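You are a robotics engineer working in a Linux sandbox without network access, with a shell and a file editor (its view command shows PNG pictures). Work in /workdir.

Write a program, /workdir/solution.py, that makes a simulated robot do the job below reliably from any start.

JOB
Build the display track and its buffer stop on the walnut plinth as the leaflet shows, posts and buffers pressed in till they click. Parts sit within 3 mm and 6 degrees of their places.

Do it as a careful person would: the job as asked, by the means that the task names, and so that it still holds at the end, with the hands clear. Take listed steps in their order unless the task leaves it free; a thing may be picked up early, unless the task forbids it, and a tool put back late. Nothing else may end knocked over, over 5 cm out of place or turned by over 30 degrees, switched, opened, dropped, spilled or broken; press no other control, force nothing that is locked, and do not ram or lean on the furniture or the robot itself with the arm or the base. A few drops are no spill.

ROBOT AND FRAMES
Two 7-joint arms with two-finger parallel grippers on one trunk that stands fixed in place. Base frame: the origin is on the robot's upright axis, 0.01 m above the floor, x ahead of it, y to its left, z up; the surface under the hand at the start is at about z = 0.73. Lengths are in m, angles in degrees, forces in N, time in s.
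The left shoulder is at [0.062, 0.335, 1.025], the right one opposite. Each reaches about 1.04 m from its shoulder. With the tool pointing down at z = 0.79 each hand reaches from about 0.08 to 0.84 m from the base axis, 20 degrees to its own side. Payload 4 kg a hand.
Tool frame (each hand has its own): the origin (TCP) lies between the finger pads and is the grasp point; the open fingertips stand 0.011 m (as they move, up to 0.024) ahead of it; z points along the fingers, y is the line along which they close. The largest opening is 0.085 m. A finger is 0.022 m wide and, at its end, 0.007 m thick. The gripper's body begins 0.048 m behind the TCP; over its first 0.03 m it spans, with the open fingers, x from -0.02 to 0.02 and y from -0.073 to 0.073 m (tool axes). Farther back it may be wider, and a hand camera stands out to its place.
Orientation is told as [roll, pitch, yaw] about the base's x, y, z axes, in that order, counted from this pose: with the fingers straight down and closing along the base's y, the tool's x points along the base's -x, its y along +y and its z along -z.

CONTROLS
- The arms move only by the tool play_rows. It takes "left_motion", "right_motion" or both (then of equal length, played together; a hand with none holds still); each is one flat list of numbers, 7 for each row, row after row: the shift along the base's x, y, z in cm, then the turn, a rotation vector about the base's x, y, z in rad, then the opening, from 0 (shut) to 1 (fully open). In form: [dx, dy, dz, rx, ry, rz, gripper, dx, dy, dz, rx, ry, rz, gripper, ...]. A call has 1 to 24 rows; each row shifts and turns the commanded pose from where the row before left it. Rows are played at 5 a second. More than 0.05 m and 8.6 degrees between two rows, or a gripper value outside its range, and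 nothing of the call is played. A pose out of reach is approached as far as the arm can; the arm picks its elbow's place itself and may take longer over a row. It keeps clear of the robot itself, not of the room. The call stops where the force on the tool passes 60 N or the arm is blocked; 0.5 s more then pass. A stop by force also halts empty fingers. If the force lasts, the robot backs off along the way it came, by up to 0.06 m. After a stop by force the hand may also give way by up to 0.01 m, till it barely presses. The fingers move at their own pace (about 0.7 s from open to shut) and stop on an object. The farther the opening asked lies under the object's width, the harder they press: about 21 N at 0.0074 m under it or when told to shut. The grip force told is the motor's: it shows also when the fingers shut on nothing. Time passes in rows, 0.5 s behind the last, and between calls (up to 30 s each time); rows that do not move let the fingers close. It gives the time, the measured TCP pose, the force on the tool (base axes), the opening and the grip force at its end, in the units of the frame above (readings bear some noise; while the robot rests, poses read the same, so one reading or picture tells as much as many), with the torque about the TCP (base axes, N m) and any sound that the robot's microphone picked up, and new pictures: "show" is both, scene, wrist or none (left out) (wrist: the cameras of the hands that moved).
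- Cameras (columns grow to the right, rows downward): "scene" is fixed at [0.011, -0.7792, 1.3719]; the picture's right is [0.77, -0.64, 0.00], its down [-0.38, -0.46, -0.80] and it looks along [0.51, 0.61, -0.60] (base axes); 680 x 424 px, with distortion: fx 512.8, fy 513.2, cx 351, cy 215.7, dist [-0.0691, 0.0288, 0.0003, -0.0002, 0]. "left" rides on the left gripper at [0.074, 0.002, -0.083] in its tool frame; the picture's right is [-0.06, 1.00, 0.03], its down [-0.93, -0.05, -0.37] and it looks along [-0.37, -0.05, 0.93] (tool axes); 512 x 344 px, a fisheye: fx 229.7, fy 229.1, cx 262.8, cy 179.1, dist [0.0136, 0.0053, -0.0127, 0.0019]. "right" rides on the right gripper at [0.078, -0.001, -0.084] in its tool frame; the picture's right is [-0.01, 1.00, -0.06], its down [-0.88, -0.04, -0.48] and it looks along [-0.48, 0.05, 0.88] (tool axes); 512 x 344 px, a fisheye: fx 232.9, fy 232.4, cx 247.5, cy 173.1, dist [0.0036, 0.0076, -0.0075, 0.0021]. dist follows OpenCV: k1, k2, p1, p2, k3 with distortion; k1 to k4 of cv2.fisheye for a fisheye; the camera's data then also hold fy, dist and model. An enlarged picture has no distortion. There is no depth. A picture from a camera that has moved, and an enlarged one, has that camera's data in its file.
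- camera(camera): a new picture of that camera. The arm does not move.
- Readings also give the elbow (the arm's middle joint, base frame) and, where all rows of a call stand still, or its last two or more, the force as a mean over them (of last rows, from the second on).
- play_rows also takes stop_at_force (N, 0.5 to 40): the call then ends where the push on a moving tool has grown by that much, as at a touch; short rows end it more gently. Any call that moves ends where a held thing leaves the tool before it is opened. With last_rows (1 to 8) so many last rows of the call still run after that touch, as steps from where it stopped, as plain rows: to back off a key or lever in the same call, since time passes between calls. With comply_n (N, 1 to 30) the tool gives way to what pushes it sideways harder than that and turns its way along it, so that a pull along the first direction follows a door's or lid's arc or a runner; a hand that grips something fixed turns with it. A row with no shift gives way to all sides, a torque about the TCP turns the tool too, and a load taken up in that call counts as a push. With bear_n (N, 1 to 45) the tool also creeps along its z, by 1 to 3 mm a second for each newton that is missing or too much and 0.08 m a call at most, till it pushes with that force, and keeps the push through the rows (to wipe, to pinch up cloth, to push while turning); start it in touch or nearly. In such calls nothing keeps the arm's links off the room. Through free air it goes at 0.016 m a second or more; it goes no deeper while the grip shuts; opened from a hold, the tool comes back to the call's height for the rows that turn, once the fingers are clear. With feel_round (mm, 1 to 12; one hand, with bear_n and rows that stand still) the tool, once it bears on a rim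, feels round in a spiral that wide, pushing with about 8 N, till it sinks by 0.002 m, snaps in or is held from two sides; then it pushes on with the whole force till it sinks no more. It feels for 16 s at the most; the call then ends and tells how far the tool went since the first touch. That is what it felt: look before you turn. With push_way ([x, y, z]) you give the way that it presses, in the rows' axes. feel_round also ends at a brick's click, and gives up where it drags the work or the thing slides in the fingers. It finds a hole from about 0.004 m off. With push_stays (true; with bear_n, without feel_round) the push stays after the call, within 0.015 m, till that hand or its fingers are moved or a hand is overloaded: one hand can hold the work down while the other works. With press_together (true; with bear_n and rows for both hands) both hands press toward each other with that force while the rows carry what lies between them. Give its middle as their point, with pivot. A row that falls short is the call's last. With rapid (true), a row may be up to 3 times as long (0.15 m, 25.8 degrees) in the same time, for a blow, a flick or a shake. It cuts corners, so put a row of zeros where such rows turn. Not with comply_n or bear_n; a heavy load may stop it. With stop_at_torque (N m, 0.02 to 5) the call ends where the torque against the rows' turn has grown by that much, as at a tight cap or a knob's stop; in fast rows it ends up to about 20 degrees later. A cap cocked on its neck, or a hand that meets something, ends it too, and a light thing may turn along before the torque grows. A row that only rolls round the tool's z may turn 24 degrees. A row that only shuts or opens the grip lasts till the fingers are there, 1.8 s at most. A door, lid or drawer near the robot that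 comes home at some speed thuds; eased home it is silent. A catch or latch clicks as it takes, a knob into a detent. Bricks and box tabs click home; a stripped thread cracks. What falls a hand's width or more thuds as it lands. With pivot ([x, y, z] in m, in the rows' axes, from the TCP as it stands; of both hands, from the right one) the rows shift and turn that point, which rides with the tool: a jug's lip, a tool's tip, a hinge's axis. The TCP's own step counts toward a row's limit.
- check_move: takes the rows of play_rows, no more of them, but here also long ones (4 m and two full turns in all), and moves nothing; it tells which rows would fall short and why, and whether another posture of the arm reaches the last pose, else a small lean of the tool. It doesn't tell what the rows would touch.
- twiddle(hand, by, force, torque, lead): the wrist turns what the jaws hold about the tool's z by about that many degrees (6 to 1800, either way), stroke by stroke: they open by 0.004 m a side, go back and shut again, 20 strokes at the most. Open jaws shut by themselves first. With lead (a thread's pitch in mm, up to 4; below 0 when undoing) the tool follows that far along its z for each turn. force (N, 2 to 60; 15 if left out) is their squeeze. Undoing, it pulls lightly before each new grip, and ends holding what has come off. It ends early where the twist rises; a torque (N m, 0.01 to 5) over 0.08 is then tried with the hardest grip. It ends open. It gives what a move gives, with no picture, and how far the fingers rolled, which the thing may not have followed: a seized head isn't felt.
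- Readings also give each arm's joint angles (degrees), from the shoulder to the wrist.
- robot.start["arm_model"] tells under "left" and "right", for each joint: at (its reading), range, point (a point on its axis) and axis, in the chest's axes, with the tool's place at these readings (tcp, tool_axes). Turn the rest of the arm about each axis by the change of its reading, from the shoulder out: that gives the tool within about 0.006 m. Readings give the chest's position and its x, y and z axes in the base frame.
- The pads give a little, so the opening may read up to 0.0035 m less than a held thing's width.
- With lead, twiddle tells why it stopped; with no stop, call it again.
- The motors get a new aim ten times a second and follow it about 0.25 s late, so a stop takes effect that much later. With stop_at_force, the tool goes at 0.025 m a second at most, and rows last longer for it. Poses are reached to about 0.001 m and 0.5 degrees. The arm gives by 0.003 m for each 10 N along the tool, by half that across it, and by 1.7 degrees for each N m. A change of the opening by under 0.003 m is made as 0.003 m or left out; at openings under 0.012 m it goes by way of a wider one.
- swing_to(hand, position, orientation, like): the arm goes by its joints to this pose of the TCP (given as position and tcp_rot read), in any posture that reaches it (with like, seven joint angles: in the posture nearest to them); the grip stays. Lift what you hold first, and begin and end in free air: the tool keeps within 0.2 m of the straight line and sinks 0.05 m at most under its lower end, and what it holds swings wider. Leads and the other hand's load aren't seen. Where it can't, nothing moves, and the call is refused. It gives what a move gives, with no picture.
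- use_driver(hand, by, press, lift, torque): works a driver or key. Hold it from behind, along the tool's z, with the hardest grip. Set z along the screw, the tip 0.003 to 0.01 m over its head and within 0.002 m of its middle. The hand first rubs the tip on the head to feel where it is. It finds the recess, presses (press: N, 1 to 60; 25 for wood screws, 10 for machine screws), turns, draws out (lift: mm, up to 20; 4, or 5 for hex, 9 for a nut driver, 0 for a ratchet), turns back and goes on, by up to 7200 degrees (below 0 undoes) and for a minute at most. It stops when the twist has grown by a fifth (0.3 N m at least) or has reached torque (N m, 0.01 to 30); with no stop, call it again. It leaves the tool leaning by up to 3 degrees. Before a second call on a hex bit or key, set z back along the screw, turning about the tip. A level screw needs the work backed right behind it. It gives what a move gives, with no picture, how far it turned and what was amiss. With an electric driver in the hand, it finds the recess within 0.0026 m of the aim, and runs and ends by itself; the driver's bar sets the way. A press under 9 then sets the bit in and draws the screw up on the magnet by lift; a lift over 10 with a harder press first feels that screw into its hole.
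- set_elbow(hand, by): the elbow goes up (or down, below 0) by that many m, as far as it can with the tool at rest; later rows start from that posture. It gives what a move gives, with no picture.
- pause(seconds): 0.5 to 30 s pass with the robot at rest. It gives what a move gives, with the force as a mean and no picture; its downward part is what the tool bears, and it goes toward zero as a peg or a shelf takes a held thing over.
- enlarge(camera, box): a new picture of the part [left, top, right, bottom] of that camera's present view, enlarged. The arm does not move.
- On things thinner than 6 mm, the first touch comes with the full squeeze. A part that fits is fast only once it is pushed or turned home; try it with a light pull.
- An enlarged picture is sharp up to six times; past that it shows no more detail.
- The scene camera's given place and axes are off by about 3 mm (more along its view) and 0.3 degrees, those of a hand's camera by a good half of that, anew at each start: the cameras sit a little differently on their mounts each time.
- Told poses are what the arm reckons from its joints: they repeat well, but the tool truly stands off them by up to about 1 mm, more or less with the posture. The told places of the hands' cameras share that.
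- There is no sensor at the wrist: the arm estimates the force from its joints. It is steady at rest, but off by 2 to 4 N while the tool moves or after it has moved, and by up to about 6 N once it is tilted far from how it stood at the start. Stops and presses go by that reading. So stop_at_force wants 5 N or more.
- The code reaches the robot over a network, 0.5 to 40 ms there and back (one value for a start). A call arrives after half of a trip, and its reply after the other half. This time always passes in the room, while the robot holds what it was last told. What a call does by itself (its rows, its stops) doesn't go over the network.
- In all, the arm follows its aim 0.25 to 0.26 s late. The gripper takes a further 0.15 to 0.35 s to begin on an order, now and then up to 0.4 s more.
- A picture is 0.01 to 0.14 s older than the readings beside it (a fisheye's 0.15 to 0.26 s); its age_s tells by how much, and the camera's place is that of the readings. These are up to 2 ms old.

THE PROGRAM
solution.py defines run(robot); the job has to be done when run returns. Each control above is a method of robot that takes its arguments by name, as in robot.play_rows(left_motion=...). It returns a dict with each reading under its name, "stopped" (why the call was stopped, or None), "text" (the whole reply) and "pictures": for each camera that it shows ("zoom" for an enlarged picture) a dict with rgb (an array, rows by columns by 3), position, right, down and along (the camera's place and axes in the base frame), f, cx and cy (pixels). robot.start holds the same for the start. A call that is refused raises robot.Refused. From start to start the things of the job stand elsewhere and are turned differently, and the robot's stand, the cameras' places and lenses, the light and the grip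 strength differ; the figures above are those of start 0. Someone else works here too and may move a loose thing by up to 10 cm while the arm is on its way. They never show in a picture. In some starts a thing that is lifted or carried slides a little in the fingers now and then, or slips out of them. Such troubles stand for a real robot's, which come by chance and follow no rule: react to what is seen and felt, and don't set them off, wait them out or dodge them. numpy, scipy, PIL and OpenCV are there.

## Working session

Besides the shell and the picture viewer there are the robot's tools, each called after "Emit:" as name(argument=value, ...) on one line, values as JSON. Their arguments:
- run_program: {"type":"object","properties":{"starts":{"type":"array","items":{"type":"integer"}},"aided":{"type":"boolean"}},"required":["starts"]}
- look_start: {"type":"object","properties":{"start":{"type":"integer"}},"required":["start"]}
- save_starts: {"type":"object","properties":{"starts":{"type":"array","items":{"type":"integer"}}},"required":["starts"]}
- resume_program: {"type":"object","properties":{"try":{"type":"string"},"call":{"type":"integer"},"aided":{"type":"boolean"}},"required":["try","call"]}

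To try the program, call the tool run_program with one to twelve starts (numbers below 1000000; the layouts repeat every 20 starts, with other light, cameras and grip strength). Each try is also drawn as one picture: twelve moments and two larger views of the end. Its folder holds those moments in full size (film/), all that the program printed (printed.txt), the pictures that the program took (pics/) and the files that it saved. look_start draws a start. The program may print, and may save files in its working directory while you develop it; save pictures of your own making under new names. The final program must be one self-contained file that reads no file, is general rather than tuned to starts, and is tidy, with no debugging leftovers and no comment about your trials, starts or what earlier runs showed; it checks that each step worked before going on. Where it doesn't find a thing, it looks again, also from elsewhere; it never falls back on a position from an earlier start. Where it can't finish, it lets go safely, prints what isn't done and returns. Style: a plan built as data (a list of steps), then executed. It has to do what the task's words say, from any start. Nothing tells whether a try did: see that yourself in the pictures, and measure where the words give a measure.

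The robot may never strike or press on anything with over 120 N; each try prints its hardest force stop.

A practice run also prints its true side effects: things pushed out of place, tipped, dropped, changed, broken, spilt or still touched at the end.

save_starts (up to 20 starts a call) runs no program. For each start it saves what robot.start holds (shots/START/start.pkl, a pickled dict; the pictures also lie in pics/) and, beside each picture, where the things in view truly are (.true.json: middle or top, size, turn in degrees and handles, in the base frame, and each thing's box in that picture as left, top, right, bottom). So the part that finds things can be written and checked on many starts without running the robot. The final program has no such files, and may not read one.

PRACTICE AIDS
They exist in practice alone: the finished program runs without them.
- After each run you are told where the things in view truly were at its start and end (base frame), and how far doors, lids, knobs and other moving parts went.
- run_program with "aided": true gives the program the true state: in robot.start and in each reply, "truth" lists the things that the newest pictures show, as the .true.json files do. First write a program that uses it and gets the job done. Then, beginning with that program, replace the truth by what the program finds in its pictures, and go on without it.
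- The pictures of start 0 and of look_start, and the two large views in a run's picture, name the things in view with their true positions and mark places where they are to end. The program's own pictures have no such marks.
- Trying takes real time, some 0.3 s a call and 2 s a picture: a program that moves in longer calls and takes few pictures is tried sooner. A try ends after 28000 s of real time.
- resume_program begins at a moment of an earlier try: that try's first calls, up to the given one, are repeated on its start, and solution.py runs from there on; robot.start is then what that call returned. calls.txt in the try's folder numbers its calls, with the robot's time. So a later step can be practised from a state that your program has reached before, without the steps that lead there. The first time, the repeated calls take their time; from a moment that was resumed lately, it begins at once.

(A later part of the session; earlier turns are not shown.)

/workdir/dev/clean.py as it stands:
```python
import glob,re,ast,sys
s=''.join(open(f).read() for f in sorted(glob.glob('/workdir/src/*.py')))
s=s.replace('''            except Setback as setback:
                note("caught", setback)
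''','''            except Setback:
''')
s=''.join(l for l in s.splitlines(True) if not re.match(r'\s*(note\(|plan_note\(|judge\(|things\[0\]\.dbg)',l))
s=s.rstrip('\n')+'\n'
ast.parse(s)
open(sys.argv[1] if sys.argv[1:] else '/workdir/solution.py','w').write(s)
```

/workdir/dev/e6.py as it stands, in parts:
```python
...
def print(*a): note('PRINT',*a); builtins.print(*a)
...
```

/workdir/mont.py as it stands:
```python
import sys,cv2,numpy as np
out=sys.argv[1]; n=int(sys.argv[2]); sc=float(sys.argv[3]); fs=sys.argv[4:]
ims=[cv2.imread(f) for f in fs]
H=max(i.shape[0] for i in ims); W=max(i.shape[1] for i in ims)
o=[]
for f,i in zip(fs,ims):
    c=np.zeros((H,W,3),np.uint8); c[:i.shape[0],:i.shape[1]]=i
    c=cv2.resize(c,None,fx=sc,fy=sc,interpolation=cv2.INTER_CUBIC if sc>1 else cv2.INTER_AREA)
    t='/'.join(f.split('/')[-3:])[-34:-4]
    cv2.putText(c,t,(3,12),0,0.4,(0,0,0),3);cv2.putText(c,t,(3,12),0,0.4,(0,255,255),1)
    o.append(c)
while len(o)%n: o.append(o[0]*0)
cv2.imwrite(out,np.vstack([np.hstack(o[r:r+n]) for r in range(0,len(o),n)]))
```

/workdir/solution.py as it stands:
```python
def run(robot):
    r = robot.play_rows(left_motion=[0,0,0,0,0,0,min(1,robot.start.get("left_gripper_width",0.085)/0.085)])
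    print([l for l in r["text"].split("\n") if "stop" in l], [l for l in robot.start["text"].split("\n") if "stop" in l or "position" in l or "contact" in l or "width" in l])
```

```bash
cd /workdir && python3 - <<'X'
L=[l.split() for l in open('/workdir/runs/086_start212/calls.txt')]
s='';t=0
for l in L:
    d=float(l[1])-t; t=float(l[1])
    if int(l[0])<75: continue
    if l[3]=='enlarge': s+=f' [{l[0]}]'
    elif l[3]=='play_rows': s+=f' {d:.1f}'
    elif l[3]=='check_move': s+=' c'
    else: s+=' '+l[3][:3].upper()
print(s)
X
grep -n "SQUEEZE" runs/087_start212/trace.txt; sed -n '/def squeeze/,/^    def [a-z_]*(self.*step/p' src/70_builder.py | head -50; grep -n "^def bear" -A32 src/*.py | cut -d- -f3-
```

```text
 [75] [76] c 3.5 c 2.5 CAM [82] [83] [84] [85] [86] 9.7 c 5.4 0.9 [91] 1.0 1.7 2.6 1.7 c 5.3 3.6 [99] 1.3 [101] 1.0 0.9 1.9 1.8 1.7 [107] 6.1 c 4.3 [111] 0.9 1.8 2.1 1.7 c 4.5 [118] 1.4 [120] 1.0 0.9 1.9 1.5 1.7 [126] c 4.1 2.7 c 3.1 [132] 0.9 1.7 2.4 1.7 c 4.2 [139] 1.4 [141] 1.0 1.0 2.0 1.7 1.8 [147] c 4.3 1.7 c 2.7 [153] 1.0 1.7 2.1 1.7 c 4.5 [160] 1.4 [162] 1.0 0.9 2.2 1.7 1.7 [168] 4.2 c 3.3 [172] 1.0 1.7 2.1 1.7 c 4.4 [179] 1.4 [181] 1.0 1.0 1.7 5.4 1.7 1.7 1.7 [189] 3.3 c 5.3 [193] 1.0 1.7 2.4 1.7 c 5.3 0.7 [201] 1.4 [203] 1.0 0.9 1.7 2.0 1.7 [209] c 5.1 1.4 c 4.2 [215] 0.9 1.8 2.1 1.7 c 1.9 [222] 1.4 [224] 1.1 0.9 1.9 1.7 1.8 c 1.8 2.9 [233] 5.8 c 2.5 [237] 1.0 1.7 2.1 1.7 c 1.8 [244] 1.5 [246] 1.1 0.9 1.9 1.8 1.7 c 1.7 2.8 [255] 3.8 c 5.3 1.1 [260] 1.1 1.7 2.1 1.7 c 5.3 1.0 [268] 1.4 [270] c 5.5 2.0 2.7 [275] 1.0 1.0 1.5 0.7 0.7 0.8 0.7 0.7 0.7 0.7 1.2 1.7 1.7 [289] c 5.7 1.5 c 5.4 0.9 [296] 1.0 1.7 2.4 1.7 c 5.3 0.9 [304] 1.4 [306] c c c c c c c c c c c c c 2.3 SWI c 5.4 [324] 1.3 0.9 1.4 0.7 0.8 0.7 0.7 0.7 0.8 1.1 0.7 0.7 0.8 1.1 0.7 0.7 0.8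 1.1 1.9 1.7 [345] c 3.3 2.4 c 5.4 1.5 [352] 1.0 1.6 2.2 1.7 1.7 c 5.3 3.1 c 3.9 [363] [364] 0.9 1.7 2.3 1.8 1.7 c 5.3 3.5 c 2.3 [375] 1.5 [377] 1.0 1.0 2.8 1.7 1.8 [383] 1.7 c 3.5 [387] 1.0 1.8 5.3 1.1 1.9 1.8 1.7 [395] c 2.5 2.5 [399] 9.6 c 3.5 [403] 1.0 1.7 2.3 1.8 0.9 [409] c 5.4 4.6 1.7 1.7 c 4.9 c 3.0 2.5 CAM [421] 4.6 c 3.5 [425] 1.0 1.7 2.3 1.7 c 3.7 [432] 1.6 [434] c 5.3 4.9 2.7 [439] 3.1 c 4.3 1.4 1.3 0.9 0.9 1.7 1.0 [449] 0.9 0.7 0.7 0.7 0.8 0.7 0.7 0.7 0.9 0.7 0.7 0.8 0.7 0.7 0.7 0.7 0.8 0.7 2.1 1.7 1.8 c 5.1 c 2.8 0.9 2.7 0.7 0.7 0.8 0.7 0.7 0.7 0.8 0.7 0.7 1.9 1.2 [488] 32.3 c 3.7 0.9 1.7 2.4 1.7 c 2.1 2.5 CAM [500] [501] [502] [503] 7.7 c 3.5 [507] 1.0 1.7 2.1 1.8 0.9 [513] c 5.3 4.5 1.9 1.7 c 2.1 2.6 CAM [523] [524] c 4.8 1.7 c 3.6 [530] 1.0 1.7 2.1 1.7 c 3.7 [537] 1.5 [539] c 5.5 4.2 [543] 3.2 c 3.5 1.3 1.5 1.0 0.9 1.7 1.0 [553] 0.8 0.8 0.7 0.7 0.7 0.7 0.8 0.7 0.7 0.7 0.8 0.7 0.7 0.9 [568] 0.8 0.8 0.7 0.7 0.8 0.7 0.7 0.7 0.8 0.7 0.7 0.7 0.7 0.8 0.7 0.7 0.7 0.8 0.7 0.7 0.7 0.7 0.9 0.7 0.7 0.7 0.8 0.9 [597] 2.3 1.7 1.7 [601] c 4.9 c 1.2 1.3 1.3 2.0 c 4.8 1.3 1.3 0.7 1.2 0.9 0.9 0.7 0.8 0.7 0.7 0.7 0.7 0.8 0.8 0.7 0.7 0.8 0.9 1.1 0.7 1.2 0.7 2.1 2.1 c 4.7 c 3.7 0.9 2.6 0.8 0.7 0.7 0.7 0.8 0.7 0.7 0.7 1.6 1.1 [651] 18.8 c 1.9 [655] 0.9 1.8 2.1 1.7 c 4.5 [662] 1.6 [664] 1.2 1.0 2.3 1.7 1.8 [670] 1.0 0.7 c 3.3
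777:SQUEEZE call 610 state 18
    def squeeze(self, buffer):
        """Presses a buffer home between both hands' fingertips, on its head and on the back of the beam.

        Half in, it droops and would jam, so its head is first raised under a light push.
        """
        bench, way, (helper,) = self.bench, self.bench.way(buffer), self.helpers(buffer)
        arm, head = self.other(helper), apply(bench.part(buffer.name).pose, BUFFER_TOP * bench.scale)
        droop = np.clip(bench.seat(buffer)[2, 3] - head[2], MM, 2.5 * MM)
        head[2] = bench.seat(buffer)[2, 3] - droop
        self.park(arm)
        with self.braced(helper, bench.back(buffer), way), self.braced(arm, head, -way):
            level = arm.pose[2, 3] + droop
            helper.move(shifted(helper.aim, -4 * MM * way), rest=0)
            arm.move(shifted(arm.aim, 4 * MM * way), stride=2 * MM, rest=0)
            for _ in range(2):
                arm.move(shifted(arm.aim, 0.5 * MM * way + (level - arm.pose[2, 3]) * Z), rest=1)
            bear(arm, way, FIRM + 2, head, helper=helper)

    def rock(self, post, swing):
        """Rocks a post that far within its play, so that the beam's notches drop over it; leaves it upright."""
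        bench, hold = self.bench, plan_pinch(self.bench, self.arms, post, POST_BY_ITS_BACK)
        arm = self.approach(hold, hold.tool(bench.seat(post)))
        self.watch(arm, post)
        tool = shifted(hold.tool(bench.seat(post)), -MM * Z)
        if self.reach(arm, tool):
            sway = (5 * MM + swing) * arm.aim[:3, 1]
            if swing:
                arm.move(*(shifted(arm.aim, side * sway) for side in (1, 1, -1, -1, 1, 1, -1, -1, 0)), stride=3 * MM)
            arm.set_jaws(0)
        self.let_go(arm, hold.opening)

    def slide(self, rail, shift):
        hold = plan_pinch(self.bench, self.arms, rail, RAIL_BY_ITS_HEAD)
        tool = hold.tool(self.bench.seat(rail))
        arm = self.approach(hold, tool)
        self.close_on(arm, tool, hold.grasp.width)
        goal = shifted(arm.pose, shift)
        for _ in range(2):
            arm.nudge(goal)
        self.let_go(arm, hold.opening)

    def check(self, step):
src/30_arm.py:217:def bear(pusher, way, force, point, travel=20 * MM, helper=None):
    """From a light touch, an arm presses along the way up to a click, that force or that travel, and eases off again.

    An arm bends sideways under load, so it goes in steps that keep the point on its line and the tool square.
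    A helper takes turns with it: from the other side, it answers the push and holds its ground.
    """
    ways = {helper: -way, pusher: way} if helper else {pusher: way}
    before = {arm: copy(arm) for arm in ways}

    def gone(arm):
        return apply(arm.pose @ inverse(before[arm].pose), point) - point

    for _, (arm, way) in itertools.product(range(24), ways.items()):
        pace = 1.4 * MM
        if arm is helper:
            unmet = sum(each.force - each.tare for each in ways) @ way
            pace = np.clip((0.9 + 0.2 * unmet) * MM - 0.8 * gone(arm) @ way, -0.5 * MM, 2.5 * MM)
        spin = 0.6 * step_between(arm.pose, before[arm].pose)[3:]
        shift = (pace + gone(arm) @ way) * way - gone(arm) - np.cross(spin, point - arm.pose[:3, 3])
        moved = arm.move(stepped(arm.aim, np.r_[shift, spin] + 0.15 * step_between(arm.pose, arm.aim)), rest=0)
        note("bear", gone(arm) * 1000, f"pace {pace * 1000:.1f} push {(arm.tare - arm.force) @ way:.1f}")
        if (not moved or arm.clicks > before[arm].clicks or (before[arm].force - arm.force) @ way > force
                or sum(gone(arm) @ way for arm, way in ways.items()) > travel):
            break
    eased = {arm: shifted(before[arm].aim, gone(arm) @ way * way) for arm, way in ways.items()}
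    turns = 1 + int(apart(pusher.aim, eased[pusher])[0] / (2.5 * MM)) if helper else 1
    for turns_left, arm in itertools.product(range(turns, 0, -1), ways):
        arm.move(stepped(arm.aim, step_between(arm.aim, eased[arm]) / turns_left), stride=4 * MM, rest=0)
```

```bash
cd /workdir && cp -r src src_bak091 && python3 dev/clean.py && cp solution.py dev/clean_092.py && wc -l solution.py && awk 'length>120' solution.py | wc -l; grep -n "note(\|pickle\|open(" solution.py | head; diff dev/clean_086.py solution.py; python3 -c "import solution"
```

```text
2681 solution.py
0
111a112,120
> def spaced(points, gap):
>     """The points in their order, without those that lie within the gap of an earlier one."""
>     chosen = []
>     for point in points:
>         if all(np.linalg.norm(point - other) > gap for other in chosen):
>             chosen.append(point)
>     return chosen
> 
> 
1155,1159c1164
<         chosen = []
<         for spot in spots[np.argsort(-merits)]:
<             if all(np.linalg.norm(spot - other) > 0.12 for other in chosen):
<                 chosen.append(spot)
<         return chosen[:4]
---
>         return spaced(spots[np.argsort(-merits)], 0.12)[:4]
1353,1354c1358,1362
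< def plan_poke(arms, room, point, stroke=np.zeros(3)):
<     """An arm and a tool pose that set the shut fingertips on a point from above, with most room for a stroke."""
---
> def plan_poke(arms, room, points, stroke=np.zeros(3)):
>     """An arm and a tool pose that set the shut fingertips on one of some points, with most room for a stroke.
> 
>     The earlier a point is listed, the better it is.
>     """
1356c1364,1365
<     for arm, yaw, lean in itertools.product(arms, range(0, 360, 15), (0, -15, 15, -30, 30)):
---
>     choices = enumerate(points), arms, range(0, 360, 15), (0, -15, 15, -30, 30, -45, 45)
>     for (rank, point), arm, yaw, lean in itertools.product(*choices):
1359,1363c1368,1373
<         free = list(itertools.takewhile(lambda shift: room.gap(arm, shifted(tool, shift), 0) > 3.5 * MM, shifts))
<         if free:
<             distance, degrees = apart(arm.pose, tool)
<             cost = abs(lean) + 0.02 * degrees + 20 * distance - 4 * len(free)
<             options.append((cost + strain(arm, [tool, backed(tool)]), arm, tool))
---
>         distance, degrees = apart(arm.pose, tool)
>         cost = 20 * np.sqrt(rank) + abs(lean) + 100 * (abs(lean) > 30) + 0.02 * degrees + 20 * distance
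>         if all(cost < option[0] for option in options):
>             free = list(itertools.takewhile(lambda shift: room.gap(arm, shifted(tool, shift), 0) > 3.5 * MM, shifts))
>             if free:
>                 options.append((cost + 6 * (len(shifts) - len(free)) + strain(arm, [tool, backed(tool)]), arm, tool))
1564a1575,1582
> def pin_points(part, shift):
>     """Points on a flat part's top by which it can be dragged: its middle first, then those that lead the way."""
>     skin = apply(part.pose, part.shape.skin(2 * MM))
>     goals = [part.middle + 4 * MM * unit(shift),
>              *sorted(0.3 * part.middle + 0.7 * part.corners, key=lambda goal: -goal @ shift)]
>     return spaced(skin[np.argmax(skin[:, 2] - 0.5 * cdist(np.array(goals)[:, :2], skin[:, :2]), axis=1)], 8 * MM)
> 
> 
2212,2214c2230,2232
<     def poke(self, point, stroke=np.zeros(3)):
<         """Touches a point from above with the shut fingertips of one of the arms; gives that arm."""
<         arm, tool = plan_poke(self.arms, self.bench.room(), point, stroke)
---
>     def poke(self, points, stroke=np.zeros(3)):
>         """Touches one of some points from above with the shut fingertips of one of the arms; gives that arm."""
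>         arm, tool = plan_poke(self.arms, self.bench.room(), points, stroke)
2227,2228c2245
<         skin, shift = apply(part.pose, part.shape.skin(2 * MM)), drags(self.bench, part)[0]
<         aside = np.linalg.norm((skin - part.middle - 4 * MM * unit(shift))[:, :2], axis=1)
---
>         shift = drags(self.bench, part)[0]
2230c2247
<         arm = self.poke(skin[np.argmax(skin[:, 2] - 0.5 * aside)], shift)
---
>         arm = self.poke(pin_points(part, shift), shift)
2482c2499
<         arm = self.poke(self.bench.on_post(post, spot))
---
>         arm = self.poke([self.bench.on_post(post, spot)])
```

Emit:
run_program(starts=[214,215,216,217,218,219,220,221])

```text
start 214: the program ran to its end; ended at 1022 s after 761 calls; force stops 0; side effects: none; picture: runs/092_start214/film.png
truly, at the start (base frame, m): walnut track plinth middle [0.467, -0.099, 0.747], turned -104.0 degrees; oak sleeper middle [0.465, 0.347, 0.745], turned -35.0 degrees; oak sleeper middle [0.395, 0.195, 0.745], turned 22.0 degrees; oak sleeper middle [0.498, 0.238, 0.745], turned -176.0 degrees; oak sleeper middle [0.521, 0.147, 0.745], turned -80.0 degrees; oak sleeper middle [0.596, 0.27, 0.745], turned -109.0 degrees; oak sleeper middle [0.58, 0.319, 0.745], turned -98.0 degrees; black rail middle [0.295, -0.046, 0.746], turned -100.0 degrees; black rail middle [0.365, -0.08, 0.752], turned -98.0 degrees; red stop beam middle [0.335, -0.389, 0.744], turned -48.0 degrees; brass stop lantern middle [0.587, -0.315, 0.755], turned -121.0 degrees; buffer stop post middle [0.471, -0.338, 0.781], turned 74.0 degrees; buffer stop post middle [0.523, -0.353, 0.781], turned 74.0 degrees; black buffer middle [0.581, -0.359, 0.745], turned 179.0 degrees; black buffer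 middle [0.451, -0.478, 0.745], turned -69.0 degrees; buffer parts holder middle [0.49, -0.372, 0.745], turned -106.0 degrees
truly, at the end (base frame, m): walnut track plinth middle [0.468, -0.098, 0.747], turned -104.0 degrees; oak sleeper middle [0.48, -0.049, 0.76], turned 76.0 degrees; oak sleeper middle [0.46, -0.132, 0.76], turned 77.0 degrees; oak sleeper middle [0.5, 0.034, 0.76], turned -104.0 degrees; oak sleeper middle [0.49, -0.008, 0.76], turned 76.0 degrees; oak sleeper middle [0.47, -0.091, 0.76], turned -104.0 degrees; oak sleeper middle [0.45, -0.174, 0.76], turned -103.0 degrees; black rail middle [0.441, -0.063, 0.77], turned -103.0 degrees; black rail middle [0.508, -0.08, 0.77], turned -103.0 degrees; red stop beam middle [0.44, -0.215, 0.814], turned 166.0 degrees; brass stop lantern middle [0.44, -0.215, 0.834], turned 67.0 degrees; buffer stop post middle [0.389, -0.212, 0.784], turned -104.0 degrees; buffer stop post middle [0.487, -0.236, 0.784], turned -104.0 degrees; black buffer middle [0.471, -0.211, 0.814], turned -13.0 degrees; black buffer middle [0.414, -0.198, 0.814], turned -13.0 degrees; black pin cap middle [0.422, 0.533, 0.745], turned -74.0 degrees

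start 215: the program ran to its end; ended at 949 s after 688 calls; force stops 0; side effects: none; picture: runs/092_start215/film.png
truly, at the start (base frame, m): walnut track plinth middle [0.624, -0.014, 0.74], turned -82.0 degrees; oak sleeper middle [0.512, 0.261, 0.738], turned -107.0 degrees; oak sleeper middle [0.541, 0.314, 0.738], turned -74.0 degrees; oak sleeper middle [0.752, 0.383, 0.738], turned -177.0 degrees; oak sleeper middle [0.794, 0.214, 0.738], turned -101.0 degrees; oak sleeper middle [0.51, 0.382, 0.738], turned 144.0 degrees; oak sleeper middle [0.544, -0.4, 0.738], turned -88.0 degrees; black rail middle [0.49, -0.052, 0.745], turned -85.0 degrees; black rail middle [0.524, -0.042, 0.745], turned -85.0 degrees; red stop beam middle [0.662, 0.368, 0.737], turned 98.0 degrees; brass stop lantern middle [0.468, -0.239, 0.748], turned -154.0 degrees; buffer stop post middle [0.57, -0.256, 0.772], turned 100.0 degrees; buffer stop post middle [0.621, -0.247, 0.772], turned 100.0 degrees; black buffer middle [0.753, -0.432, 0.738], turned -35.0 degrees; black buffer middle [0.784, -0.258, 0.738], turned -47.0 degrees; grooved rail holder middle [0.507, -0.044, 0.736], turned -85.0 degrees
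truly, at the end (base frame, m): walnut track plinth middle [0.625, -0.02, 0.74], turned -83.0 degrees; oak sleeper middle [0.609, 0.11, 0.752], turned -83.0 degrees; oak sleeper middle [0.619, 0.029, 0.752], turned 97.0 degrees; oak sleeper middle [0.63, -0.053, 0.752], turned 97.0 degrees; oak sleeper middle [0.635, -0.093, 0.752], turned -83.0 degrees; oak sleeper middle [0.614, 0.07, 0.752], turned -83.0 degrees; oak sleeper middle [0.625, -0.012, 0.752], turned 97.0 degrees; black rail middle [0.589, -0.001, 0.762], turned 97.0 degrees; black rail middle [0.655, 0.017, 0.762], turned -82.0 degrees; red stop beam middle [0.64, -0.134, 0.804], turned -173.0 degrees; brass stop lantern middle [0.64, -0.134, 0.824], turned -136.0 degrees; buffer stop post middle [0.594, -0.15, 0.776], turned -83.0 degrees; buffer stop post middle [0.69, -0.137, 0.776], turned -83.0 degrees; black buffer middle [0.667, -0.12, 0.804], turned -173.0 degrees; black buffer middle [0.611, -0.127, 0.804], turned -173.0 degrees; black pin cap middle [0.493, 0.519, 0.738], turned -124.0 degrees
rail 2: the rail is not in its seat

start 216: the program ran to its end; ended at 968 s after 726 calls; force stops 0; side effects: none; picture: runs/092_start216/film.png
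truly, at the start (base frame, m): walnut track plinth middle [0.625, 0.082, 0.75], turned -76.0 degrees; oak sleeper middle [0.455, 0.174, 0.748], turned 180.0 degrees; oak sleeper middle [0.437, 0.315, 0.748], turned -88.0 degrees; oak sleeper middle [0.424, 0.395, 0.748], turned 85.0 degrees; oak sleeper middle [0.549, 0.263, 0.748], turned 104.0 degrees; oak sleeper middle [0.537, 0.461, 0.748], turned 138.0 degrees; oak sleeper middle [0.648, 0.355, 0.748], turned 83.0 degrees; black rail middle [0.474, -0.034, 0.755], turned -68.0 degrees; black rail middle [0.507, -0.02, 0.755], turned -68.0 degrees; red stop beam middle [0.572, -0.357, 0.747], turned 48.0 degrees; brass stop lantern middle [0.609, -0.226, 0.758], turned 172.0 degrees; buffer stop post middle [0.69, -0.265, 0.783], turned 108.0 degrees; buffer stop post middle [0.741, -0.248, 0.783], turned 108.0 degrees; black buffer middle [0.565, -0.183, 0.748], turned -29.0 degrees; black buffer middle [0.571, -0.261, 0.748], turned -2.0 degrees; grooved rail holder middle [0.491, -0.027, 0.747], turned -68.0 degrees
truly, at the end (base frame, m): walnut track plinth middle [0.622, 0.086, 0.75], turned -76.0 degrees; oak sleeper middle [0.611, 0.134, 0.763], turned -76.0 degrees; oak sleeper middle [0.601, 0.175, 0.763], turned -76.0 degrees; oak sleeper middle [0.591, 0.216, 0.763], turned 104.0 degrees; oak sleeper middle [0.631, 0.052, 0.763], turned -76.0 degrees; oak sleeper middle [0.641, 0.011, 0.763], turned -76.0 degrees; oak sleeper middle [0.621, 0.093, 0.763], turned 104.0 degrees; black rail middle [0.583, 0.103, 0.773], turned -76.0 degrees; black rail middle [0.65, 0.119, 0.773], turned -76.0 degrees; red stop beam middle [0.65, -0.029, 0.816], turned -166.0 degrees; brass stop lantern middle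 [0.65, -0.029, 0.836], turned 62.0 degrees; buffer stop post middle [0.701, -0.026, 0.787], turned -76.0 degrees; buffer stop post middle [0.605, -0.05, 0.787], turned -76.0 degrees; black buffer middle [0.675, -0.011, 0.816], turned 15.0 degrees; black buffer middle [0.62, -0.025, 0.816], turned -167.0 degrees; black pin cap middle [0.356, 0.515, 0.748], turned -72.0 degrees

start 217: the program ran to its end; ended at 973 s after 676 calls; force stops 0; side effects: none; picture: runs/092_start217/film.png
truly, at the start (base frame, m): walnut track plinth middle [0.563, 0.113, 0.752], turned -76.0 degrees; oak sleeper middle [0.631, 0.367, 0.75], turned 85.0 degrees; oak sleeper middle [0.402, 0.36, 0.75], turned 99.0 degrees; oak sleeper middle [0.495, -0.132, 0.75], turned -155.0 degrees; oak sleeper middle [0.513, 0.415, 0.75], turned -178.0 degrees; oak sleeper middle [0.51, 0.314, 0.75], turned -82.0 degrees; oak sleeper middle [0.63, 0.538, 0.75], turned -9.0 degrees; black rail middle [0.432, 0.051, 0.756], turned -76.0 degrees; black rail middle [0.466, 0.059, 0.756], turned -76.0 degrees; red stop beam middle [0.41, 0.462, 0.749], turned 86.0 degrees; brass stop lantern middle [0.82, -0.098, 0.76], turned -66.0 degrees; buffer stop post middle [0.671, -0.154, 0.784], turned 84.0 degrees; buffer stop post middle [0.723, -0.16, 0.784], turned 84.0 degrees; black buffer middle [0.463, -0.177, 0.75], turned -88.0 degrees; black buffer middle [0.829, -0.158, 0.75], turned 12.0 degrees; grooved rail holder middle [0.449, 0.055, 0.748], turned -76.0 degrees
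truly, at the end (base frame, m): walnut track plinth middle [0.564, 0.113, 0.752], turned -76.0 degrees; oak sleeper middle [0.583, 0.04, 0.764], turned 104.0 degrees; oak sleeper middle [0.532, 0.239, 0.764], turned 104.0 degrees; oak sleeper middle [0.573, 0.08, 0.764], turned -76.0 degrees; oak sleeper middle [0.563, 0.12, 0.764], turned -76.0 degrees; oak sleeper middle [0.542, 0.199, 0.764], turned 104.0 degrees; oak sleeper middle [0.553, 0.16, 0.764], turned -75.0 degrees; black rail middle [0.59, 0.147, 0.774], turned -76.0 degrees; black rail middle [0.525, 0.13, 0.774], turned -76.0 degrees; red stop beam middle [0.594, 0.0, 0.816], turned -166.0 degrees; brass stop lantern middle [0.594, 0.0, 0.836], turned -111.0 degrees; buffer stop post middle [0.548, -0.021, 0.788], turned -76.0 degrees; buffer stop post middle [0.643, 0.003, 0.788], turned -76.0 degrees; black buffer middle [0.618, 0.018, 0.816], turned -167.0 degrees; black buffer middle [0.564, 0.004, 0.816], turned -170.0 degrees; black pin cap middle [0.351, 0.617, 0.75], turned -134.0 degrees
rail 2: the rail is wedged
post 1: the post slipped out of the fingers

start 218: the program ran to its end; ended at 868 s after 609 calls; force stops 0; side effects: none; picture: runs/092_start218/film.png
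truly, at the start (base frame, m): walnut track plinth middle [0.485, 0.13, 0.752], turned -86.0 degrees; oak sleeper middle [0.402, -0.147, 0.75], turned -16.0 degrees; oak sleeper middle [0.482, 0.5, 0.75], turned -74.0 degrees; oak sleeper middle [0.663, 0.46, 0.75], turned 19.0 degrees; oak sleeper middle [0.528, 0.4, 0.75], turned 104.0 degrees; oak sleeper middle [0.384, 0.609, 0.75], turned 32.0 degrees; oak sleeper middle [0.296, 0.494, 0.75], turned -137.0 degrees; black rail middle [0.359, 0.05, 0.757], turned -86.0 degrees; black rail middle [0.395, 0.052, 0.757], turned -86.0 degrees; red stop beam middle [0.388, 0.367, 0.749], turned -14.0 degrees; brass stop lantern middle [0.688, -0.213, 0.76], turned -15.0 degrees; buffer stop post middle [0.509, -0.116, 0.785], turned 109.0 degrees; buffer stop post middle [0.559, -0.099, 0.785], turned 109.0 degrees; black buffer middle [0.652, -0.236, 0.75], turned -30.0 degrees; black buffer middle [0.363, -0.143, 0.75], turned -65.0 degrees; grooved rail holder middle [0.377, 0.051, 0.748], turned -86.0 degrees
truly, at the end (base frame, m): walnut track plinth middle [0.485, 0.129, 0.752], turned -86.0 degrees; oak sleeper middle [0.487, 0.095, 0.764], turned 94.0 degrees; oak sleeper middle [0.484, 0.136, 0.764], turned -86.0 degrees; oak sleeper middle [0.49, 0.054, 0.764], turned 94.0 degrees; oak sleeper middle [0.478, 0.219, 0.764], turned -86.0 degrees; oak sleeper middle [0.481, 0.177, 0.764], turned 94.0 degrees; oak sleeper middle [0.475, 0.26, 0.764], turned -86.0 degrees; black rail middle [0.516, 0.158, 0.775], turned -86.0 degrees; black rail middle [0.449, 0.154, 0.775], turned -86.0 degrees; red stop beam middle [0.493, 0.012, 0.817], turned -176.0 degrees; brass stop lantern middle [0.493, 0.012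, 0.836], turned 18.0 degrees; buffer stop post middle [0.542, 0.006, 0.788], turned -86.0 degrees; buffer stop post middle [0.445, 0.0, 0.788], turned -86.0 degrees; black buffer middle [0.464, 0.021, 0.817], turned -176.0 degrees; black buffer middle [0.52, 0.025, 0.817], turned -177.0 degrees; black pin cap middle [0.236, 0.643, 0.75], turned -45.0 degrees

start 219: the program ran to its end; ended at 946 s after 704 calls; force stops 0; side effects: none; picture: runs/092_start219/film.png
truly, at the start (base frame, m): walnut track plinth middle [0.495, -0.182, 0.752], turned -104.0 degrees; oak sleeper middle [0.458, 0.118, 0.75], turned 50.0 degrees; oak sleeper middle [0.62, 0.205, 0.75], turned 53.0 degrees; oak sleeper middle [0.495, 0.23, 0.75], turned -16.0 degrees; oak sleeper middle [0.628, 0.059, 0.75], turned -103.0 degrees; oak sleeper middle [0.742, 0.116, 0.75], turned -22.0 degrees; oak sleeper middle [0.624, 0.148, 0.75], turned -102.0 degrees; black rail middle [0.346, -0.12, 0.757], turned -95.0 degrees; black rail middle [0.384, -0.123, 0.757], turned -95.0 degrees; red stop beam middle [0.273, -0.487, 0.749], turned 91.0 degrees; brass stop lantern middle [0.329, -0.512, 0.761], turned 140.0 degrees; buffer stop post middle [0.404, -0.438, 0.787], turned 104.0 degrees; buffer stop post middle [0.459, -0.425, 0.787], turned 104.0 degrees; black buffer middle [0.324, -0.295, 0.751], turned -94.0 degrees; black buffer middle [0.559, -0.547, 0.75], turned -27.0 degrees; buffer parts holder middle [0.438, -0.459, 0.75], turned -76.0 degrees
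truly, at the end (base frame, m): walnut track plinth middle [0.497, -0.184, 0.752], turned -104.0 degrees; oak sleeper middle [0.531, -0.046, 0.766], turned 76.0 degrees; oak sleeper middle [0.488, -0.219, 0.766], turned 76.0 degrees; oak sleeper middle [0.51, -0.133, 0.766], turned 76.0 degrees; oak sleeper middle [0.52, -0.089, 0.766], turned -104.0 degrees; oak sleeper middle [0.477, -0.262, 0.766], turned -104.0 degrees; oak sleeper middle [0.499, -0.176, 0.766], turned -104.0 degrees; black rail middle [0.539, -0.165, 0.777], turned -104.0 degrees; black rail middle [0.468, -0.148, 0.777], turned -104.0 degrees; red stop beam middle [0.466, -0.306, 0.822], turned 166.0 degrees; brass stop lantern middle [0.466, -0.306, 0.843], turned 126.0 degrees; buffer stop post middle [0.515, -0.328, 0.791], turned -104.0 degrees; buffer stop post middle [0.413, -0.303, 0.791], turned -104.0 degrees; black buffer middle [0.498, -0.302, 0.822], turned 166.0 degrees; black buffer middle [0.439, -0.288, 0.822], turned 165.0 degrees; buffer parts holder middle [0.438, -0.459, 0.75], turned -76.0 degrees

start 220: the program ran to its end; ended at 821 s after 569 calls; force stops 0; side effects: none; picture: runs/092_start220/film.png
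truly, at the start (base frame, m): walnut track plinth middle [0.501, -0.116, 0.741], turned -98.0 degrees; oak sleeper middle [0.406, 0.111, 0.738], turned -100.0 degrees; oak sleeper middle [0.481, 0.221, 0.738], turned -37.0 degrees; oak sleeper middle [0.532, 0.307, 0.738], turned 94.0 degrees; oak sleeper middle [0.369, 0.214, 0.738], turned 47.0 degrees; oak sleeper middle [0.399, 0.286, 0.738], turned 75.0 degrees; oak sleeper middle [0.722, 0.139, 0.738], turned 98.0 degrees; black rail middle [0.365, -0.056, 0.746], turned -98.0 degrees; black rail middle [0.404, -0.067, 0.746], turned -98.0 degrees; red stop beam middle [0.385, -0.458, 0.737], turned -43.0 degrees; brass stop lantern middle [0.708, -0.364, 0.75], turned -35.0 degrees; buffer stop post middle [0.49, -0.368, 0.777], turned 78.0 degrees; buffer stop post middle [0.548, -0.38, 0.777], turned 78.0 degrees; black buffer middle [0.434, -0.333, 0.738], turned -47.0 degrees; black buffer middle [0.349, -0.275, 0.738], turned -134.0 degrees; buffer parts holder middle [0.513, -0.403, 0.738], turned -102.0 degrees
truly, at the end (base frame, m): walnut track plinth middle [0.502, -0.116, 0.741], turned -98.0 degrees; oak sleeper middle [0.51, -0.062, 0.754], turned 81.0 degrees; oak sleeper middle [0.524, 0.03, 0.754], turned 81.0 degrees; oak sleeper middle [0.489, -0.2, 0.754], turned -99.0 degrees; oak sleeper middle [0.503, -0.108, 0.754], turned 81.0 degrees; oak sleeper middle [0.517, -0.016, 0.754], turned 82.0 degrees; oak sleeper middle [0.496, -0.153, 0.754], turned -99.0 degrees; black rail middle [0.544, -0.092, 0.766], turned -99.0 degrees; black rail middle [0.468, -0.081, 0.766], turned -99.0 degrees; red stop beam middle [0.483, -0.245, 0.813], turned 172.0 degrees; brass stop lantern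 middle [0.483, -0.245, 0.835], turned 47.0 degrees; buffer stop post middle [0.535, -0.264, 0.781], turned -98.0 degrees; buffer stop post middle [0.427, -0.248, 0.781], turned -98.0 degrees; black buffer middle [0.453, -0.229, 0.813], turned 171.0 degrees; black buffer middle [0.516, -0.238, 0.813], turned -7.0 degrees; walnut piston crosshead middle [0.373, 0.587, 0.751], turned -60.0 degrees

start 221: the program ran to its end; ended at 861 s after 633 calls; force stops 0; side effects: none; picture: runs/092_start221/film.png
truly, at the start (base frame, m): walnut track plinth middle [0.439, 0.038, 0.744], turned -78.0 degrees; oak sleeper middle [0.538, 0.383, 0.742], turned 32.0 degrees; oak sleeper middle [0.309, 0.286, 0.742], turned -125.0 degrees; oak sleeper middle [0.279, 0.472, 0.742], turned 73.0 degrees; oak sleeper middle [0.396, 0.41, 0.742], turned -7.0 degrees; oak sleeper middle [0.523, 0.463, 0.742], turned 89.0 degrees; oak sleeper middle [0.455, 0.282, 0.742], turned 39.0 degrees; black rail middle [0.3, 0.04, 0.749], turned -73.0 degrees; black rail middle [0.334, 0.051, 0.749], turned -73.0 degrees; red stop beam middle [0.412, -0.31, 0.741], turned 15.0 degrees; brass stop lantern middle [0.339, -0.108, 0.752], turned -72.0 degrees; buffer stop post middle [0.52, -0.215, 0.777], turned 101.0 degrees; buffer stop post middle [0.573, -0.205, 0.777], turned 101.0 degrees; black buffer middle [0.44, -0.181, 0.742], turned -20.0 degrees; black buffer middle [0.633, -0.301, 0.742], turned 92.0 degrees; display track leaflet middle [0.648, 0.074, 0.866], turned -79.0 degrees
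truly, at the end (base frame, m): walnut track plinth middle [0.44, 0.038, 0.744], turned -78.0 degrees; oak sleeper middle [0.411, 0.17, 0.757], turned 102.0 degrees; oak sleeper middle [0.447, 0.005, 0.757], turned -78.0 degrees; oak sleeper middle [0.456, -0.037, 0.757], turned 102.0 degrees; oak sleeper middle [0.42, 0.128, 0.757], turned 102.0 degrees; oak sleeper middle [0.438, 0.046, 0.757], turned 102.0 degrees; oak sleeper middle [0.429, 0.087, 0.757], turned 102.0 degrees; black rail middle [0.4, 0.057, 0.767], turned -78.0 degrees; black rail middle [0.468, 0.071, 0.767], turned -78.0 degrees; red stop beam middle [0.465, -0.077, 0.81], turned -167.0 degrees; brass stop lantern middle [0.466, -0.077, 0.83], turned -58.0 degrees; buffer stop post middle [0.419, -0.098, 0.781], turned -78.0 degrees; buffer stop post middle [0.516, -0.076, 0.781], turned -78.0 degrees; black buffer middle [0.491, -0.06, 0.81], turned 15.0 degrees; black buffer middle [0.435, -0.073, 0.81], turned 156.0 degrees; black pin cap middle [0.29, 0.553, 0.742], turned -127.0 degrees
```

```bash
cd /workdir && cat dev/measure.py; python3 dev/measure.py <<'X'
214 468 -98 747 -104; 480 -49 760 460 -132 760 500 34 760 490 -8 760 470 -91 760 450 -174 760; 441 -63 770 508 -80 770; 440 -215 814; 440 -215 834; 389 -212 784 487 -236 784; 471 -211 814 414 -198 814
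215 625 -20 740 -83; 609 110 752 619 29 752 630 -53 752 635 -93 752 614 70 752 625 -12 752; 589 -1 762 655 17 762; 640 -134 804; 640 -134 824; 594 -150 776 690 -137 776; 667 -120 804 611 -127 804
216 622 86 750 -76; 611 134 763 601 175 763 591 216 763 631 52 763 641 11 763 621 93 763; 583 103 773 650 119 773; 650 -29 816; 650 -29 836; 701 -26 787 605 -50 787; 675 -11 816 620 -25 816
217 564 113 752 -76; 583 40 764 532 239 764 573 80 764 563 120 764 542 199 764 553 160 764; 590 147 774 525 130 774; 594 0 816; 594 0 836; 548 -21 788 643 3 788; 618 18 816 564 4 816
218 485 129 752 -86; 487 95 764 484 136 764 490 54 764 478 219 764 481 177 764 475 260 764; 516 158 775 449 154 775; 493 12 817; 493 12 836; 542 6 788 445 0 788; 464 21 817 520 25 817
219 497 -184 752 -104; 531 -46 766 488 -219 766 510 -133 766 520 -89 766 477 -262 766 499 -176 766; 539 -165 777 468 -148 777; 466 -306 822; 466 -306 843; 515 -328 791 413 -303 791; 498 -302 822 439 -288 822
220 502 -116 741 -98; 510 -62 754 524 30 754 489 -200 754 503 -108 754 517 -16 754 496 -153 754; 544 -92 766 468 -81 766; 483 -245 813; 483 -245 835; 535 -264 781 427 -248 781; 453 -229 813 516 -238 813
221 440 38 744 -78; 411 170 757 447 5 757 456 -37 757 420 128 757 438 46 757 429 87 757; 400 57 767 468 71 767; 465 -77 810; 466 -77 830; 419 -98 781 516 -76 781; 491 -60 810 435 -73 810
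X
sed -n '/    def check(self, step)/,$p' src/70_builder.py
```

```text
"""Reads end positions (mm), as copied from the run replies: plinth x y z yaw, 6 sleepers, 2 rails, beam, lantern, 2 posts, 2 buffers."""
import sys,numpy as np
for line in sys.stdin:
    if not line.strip(): continue
    name,*v=line.replace(';',' ').split(); v=np.array(v,float); c,yaw,P=v[:3],v[3],v[4:].reshape(-1,3)-v[:3]
    best=None
    for dy in np.arange(-.5,.51,.1):
        a=np.radians(yaw+dy); Q=P@np.array([[np.cos(a),-np.sin(a),0],[np.sin(a),np.cos(a),0],[0,0,1]])
        Q=np.vstack([Q[:6][np.argsort(Q[:6,0])],*(Q[i:i+2][np.argsort(Q[i:i+2,1])] for i in (6,10,12)),Q[8:10]])
        N=np.array([(x,0,13) for x in range(-140,81,44)]+[(-28,-36,24),(-28,36,24),(134,-52,38.5),(134,52,38.5),(113,-30,69),(113,30,69),(124,0,69),(124,0,89.5)])
        s=(Q[:6,0]-Q[:6,0].mean())@(N[:6,0]+30)/np.sum((N[:6,0]+30)**2); e=np.linalg.norm(Q-s*N,axis=1)
        if best is None or e.sum()<best[1].sum(): best=s,e
    print(name,'scale %.3f worst %.1f mm'%(best[0],best[1].max()),np.round(best[1],1))
214 scale 0.971 worst 1.0 mm [0.5 0.8 0.4 0.7 0.4 0.6 0.8 0.5 1.  0.6 0.1 0.6 0.1 0.2]
215 scale 0.933 worst 6.7 mm [1.2 1.4 1.  1.2 0.7 1.  2.6 6.7 0.8 0.9 1.2 1.1 0.8 0.9]
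216 scale 0.959 worst 1.6 mm [1.1 1.1 1.1 1.1 1.1 1.1 1.3 1.5 1.2 1.1 1.2 1.6 0.6 0.6]
217 scale 0.933 worst 1.5 mm [0.9 0.9 1.2 0.9 0.8 0.8 0.4 0.5 0.8 1.3 0.8 0.6 1.5 1.5]
218 scale 0.939 worst 1.2 mm [1.1 0.9 1.  0.7 0.4 0.2 1.2 1.1 0.3 0.8 0.3 0.4 0.8 0.8]
219 scale 1.013 worst 1.3 mm [1.1 1.3 0.9 0.9 0.9 1.  1.  0.8 0.3 0.4 0.8 0.7 0.5 0.6]
220 scale 1.056 worst 1.1 mm [0.8 0.8 0.8 0.8 1.  1.  0.9 0.5 0.7 0.7 0.9 1.1 1.  0.7]
221 scale 0.960 worst 1.9 mm [0.9 0.6 0.6 0.8 1.  0.7 0.5 0.7 0.4 1.  1.2 1.9 1.4 1.4]
    def check(self, step):
        """Looks at the step's part, from more sides if in doubt.

        Gives how far it stands short of its seat, and how far its worst corner is out. A part
        that is not in its seat counts as loose again.
        """
        bench, views, clicked = self.bench, [], step.clicks and self.clicked()
        arm = min(self.arms, key=lambda arm: apart(arm.pose, bench.seat(step))[0] + 0.2 * arm.pose[2, 2])
        near = apart(arm.pose, bench.seat(step))[0] < 0.16 and arm.pose[2, 2] < -0.75 and not step.slides
        for line in [None] * bool(near) + list(SIGHT_LINES[[0, 4]]):
            try:
                if line is not None:
                    arm = self.go_look(bench.seat(step)[:3, 3], 0.85 * line)
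                views.append(self.watch(arm, step))
            except Setback:
                continue
            others = [bench.plinth, *bench.loose, *bench.parts(but=step.name)]
            part, score = best_fit(fit(bench.seated(step, short * MM), views, spread(doubt, doubt), others)
                                   for short in (range(0, 9, 2) if step.leeway and not clicked else [0])
                                   for doubt in ((1, 3) if views[1:] or step.slides or step.leeway else (1,)))
            gaps = bench.seated(step).corners - part.corners
            gaps -= np.outer(np.minimum(gaps @ bench.way(step), 0), bench.way(step))
            free = bench.seat(step)[:3, 0] if step.slides else bench.way(step) * (step.leeway > 0)
            short = np.mean(gaps @ free)
            off = np.linalg.norm(gaps - short * free, axis=1).max()
            note("seen", step.name, ps(inverse(bench.seat(step)) @ part.pose), f"short {short * 1000:.1f} off {off * 1000:.1f}")
            if score > FAIR_FIT and off < TOLERANCE + step.leeway * MM:
                if clicked:
                    return 0, np.abs(gaps @ bench.plinth.pose[:3, 1]).max()
                square = part.at(shifted(bench.seat(step), -short * free))
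                bench.mount(step.name, part if step.brace or step is BEAM else square)
                return short, np.linalg.norm(gaps, axis=1).max()
        if self.is_fast(step):
            return 0, 0
        if not views:
            raise Setback("the plinth is no longer where it was")
        bench.unmount(step.name, part, score > FAIR_FIT)
        raise Setback(f"the {step.kind} is not in its seat")

    def check_facing(self):
        """Looks at the beam from behind; if its holes show there, it counts as loose again."""
        bench = self.bench
        beam, others = bench.part(BEAM.name), bench.parts(but=BEAM.name)
        with suppress(Setback):
            view = self.go_look(beam.place, 0.18 * (bench.plinth.pose[:3, 0] + Z)).look(around(beam.corners, 8 * MM))
            beam = right_way_round(refit(beam, [view], [spread(2, 1)], others) or beam, view, others)
        if apart(beam.pose, bench.seat(BEAM))[1] > 90:
            bench.unmount(BEAM.name, beam)
            raise Setback("the beam faces the wrong way")

    def click_home(self, step):
        """Presses the step's part until it clicks."""
        for _ in range(2):
            if not self.clicked():
                self.check(step)
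                (self.squeeze if step.brace else self.press)(step)
        short = 0 if self.clicked() else self.check(step)[0]
        if short > (step.depth - 1) * MM * self.bench.scale:
            self.bench.unmount(step.name, self.bench.part(step.name))
        if short > 0.8 * MM:
            raise Setback(f"the {step.kind} has not clicked home")
        self.bench.mount(step.name, self.bench.seated(step))

    def true_up(self, step):
        """Works the posts until the step's part, a post or the beam, stands square in its seat."""
        bench, posts = self.bench, 3 * POSTS if step is BEAM else [step]
        short, out = self.check(step)
        for post, swing in zip(posts, SWINGS):
            if out > swing:
                with suppress(Setback):
                    if max(map(bench.stoop, posts)) > MM:
                        self.press(max(posts, key=bench.stoop), force=32, slant=0.35)
                    else:
                        self.rock(post, swing * (step is BEAM and short > MM))
                short, out = self.check(step)
        if out > TOLERANCE and not self.is_fast(step):
            bench.unmount(step.name, bench.part(step.name))
        if step.name not in bench.built or apart(bench.part(step.name).pose, bench.seat(step))[0] > 3 * MM:
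            raise Setback(f"the {step.kind} does not settle")

    def centre(self, rail):
        """Slides a rail along its seat until its ends are where they belong."""
        for limit in (1, 1.3, 1.6, 2):
            short = self.check(rail)[0]
            if abs(short) < limit * MM:
                return
            self.slide(rail, short * self.bench.seat(rail)[:3, 0])
        raise Setback("the rail is not centred")

    def attempt(self, step):
        if step.name not in self.bench.built:
            self.insert(step, self.fetch(step.kind, self.bench.seat(step), self.helpers(step)))
        if step.clicks:
            self.click_home(step)
        if step.strains:
            self.press(step.strains, BEAM_OVER_POST, 32)
        if step.slides:
            self.centre(step)
        elif step.leeway:
            self.true_up(step.into or step)
        else:
            self.check(step)
        if step is BEAM:
            self.check_facing()

    def complete(self, step):
        """Works at a step until it is seen to be done."""
        used = 0
        while used < TRIES:
            try:
                if used:
                    self.free_hands()
                    self.find_work()
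                return self.attempt(step)
            except Setback as setback:
                print(f"{step.name}: {setback}")
                used += setback.tries
        raise Setback(f"{step.name} could not be fitted")

    def retire(self):
        """Lets go of everything safely and takes both hands away from the work."""
        if self.bench:
            with suppress(Setback):
                self.free_hands()
            for arm in self.arms:
                with suppress(Setback):
                    self.park(arm)


def run(robot):
    builder, to_do = Builder(robot), list(PLAN)
    try:
        builder.survey()
        while to_do:
            builder.complete(to_do[0])
            del to_do[0]
    except Setback as setback:
        print(f"Stopped: {setback}. Not done: {', '.join(step.name for step in to_do)}.")
    builder.retire()
```

```bash
cd /workdir && python3 - <<'X'
L=[l.split() for l in open('/workdir/runs/092_start215/calls.txt')]
import glob
P=sorted(f.split('/')[-1] for f in glob.glob('/workdir/runs/092_start215/pics/*.png') if '/000_' not in f)
s='';t=0;k=0
for l in L:
    d=float(l[1])-t; t=float(l[1])
    if l[3] in('enlarge','camera'): p=P[k][:-4]; k+=1
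    if int(l[0])<170 or int(l[0])>420: continue
    if l[3] in ('enlarge','camera'): s+=f' [{l[0]}:{p}]'
    elif l[3]=='play_rows': s+=f' {d:.1f}'
    elif l[3]=='check_move': s+=' c'
    else: s+=' '+l[3][:3].upper()
print(s); print(P[-6:])
X
```

```text
 [170:197_zoom] 0.9 1.9 2.1 1.8 c 4.7 [177:205_zoom] 1.4 [179:207_zoom] 1.0 0.9 2.0 1.7 1.7 [185:213_zoom] 2.7 c 2.8 [189:218_zoom] 0.9 1.7 2.2 1.7 c 5.2 [196:225_zoom] 1.4 [198:227_zoom] 0.9 1.0 2.1 1.5 1.7 [204:234_zoom] 4.7 c 3.5 [208:239_zoom] 1.0 1.7 2.0 1.7 c 1.9 [215:246_zoom] 1.5 [217:248_zoom] 1.0 0.9 1.8 1.7 1.7 c 1.7 2.7 [226:258_zoom] c 4.1 1.3 c 4.0 [232:265_zoom] 0.9 1.7 2.0 1.7 c 5.3 1.9 [240:273_zoom] 1.5 [242:275_zoom] 1.1 0.9 1.7 1.7 1.7 c 2.5 2.6 [251:285_zoom] 4.2 c 2.7 1.0 1.8 1.9 1.2 1.1 1.5 1.7 c 2.7 2.5 [265:300_zoom] c 2.9 [268:303_zoom] 1.3 0.7 c 2.8 [273:309_zoom] 4.5 c 4.1 [277:313_zoom] c 5.3 0.9 2.5 c 4.3 [284:321_zoom] 1.0 1.7 1.7 1.7 c 1.2 [291:328_zoom] 1.7 [293:330_zoom] 1.1 1.0 1.7 2.1 1.7 c 1.9 2.8 [302:340_zoom] c 4.2 1.3 c 3.5 [308:346_zoom] 0.9 1.7 2.1 1.7 c 5.3 1.1 [316:355_zoom] 1.4 [318:357_zoom] c 4.9 [321:360_zoom] 1.1 0.9 1.8 0.7 0.7 0.8 0.7 0.7 0.7 0.9 1.7 1.8 [334:374_zoom] c 4.9 1.7 c 2.2 [340:380_zoom] 0.9 1.7 2.1 1.8 c 5.3 0.9 [348:388_zoom] 1.4 [350:391_zoom] c 6.8 1.7 [354:395_zoom] 1.0 0.9 2.4 1.8 1.7 [360:401_zoom] c 3.7 2.3 c 5.6 [366:408_zoom] 0.9 1.8 1.9 1.7 1.5 c c 4.6 c 4.2 [377:419_zoom] [378:420_zoom] 0.9 1.7 1.9 1.7 1.7 c 4.1 SET c c c c 3.5 [392:435_zoom] 1.5 [394:437_zoom] 1.0 0.9 2.2 5.3 1.9 1.5 1.7 [402:445_zoom] 1.7 c 3.5 [406:449_zoom] 1.0 1.7 5.3 1.1 2.0 1.7 1.7 [414:458_zoom] c 1.9 2.6 [418:462_zoom] 4.8 c
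['664_zoom.png', '711_zoom.png', '722_zoom.png', '729_zoom.png', '731_zoom.png', '737_zoom.png']
```

```bash
cd /workdir/runs/092_start215/pics && python3 /workdir/mont.py /tmp/m215.png 4 0.75 258_zoom.png 285_zoom.png 300_zoom.png 303_zoom.png 309_zoom.png 313_zoom.png 330_zoom.png 340_zoom.png 374_zoom.png 401_zoom.png 462_zoom.png 737_zoom.png; ls *.png | awk -F_ '$1>462' | tr '\n' ' '
```

```text
466_zoom.png 473_zoom.png 492_left.png 493_zoom.png 497_zoom.png 504_zoom.png 506_zoom.png 510_zoom.png 521_zoom.png 540_zoom.png 588_zoom.png 593_zoom.png 599_zoom.png 613_left.png 614_zoom.png 619_zoom.png 626_zoom.png 628_zoom.png 632_zoom.png 642_zoom.png 664_zoom.png 711_zoom.png 722_zoom.png 729_zoom.png 731_zoom.png 737_zoom.png 
```

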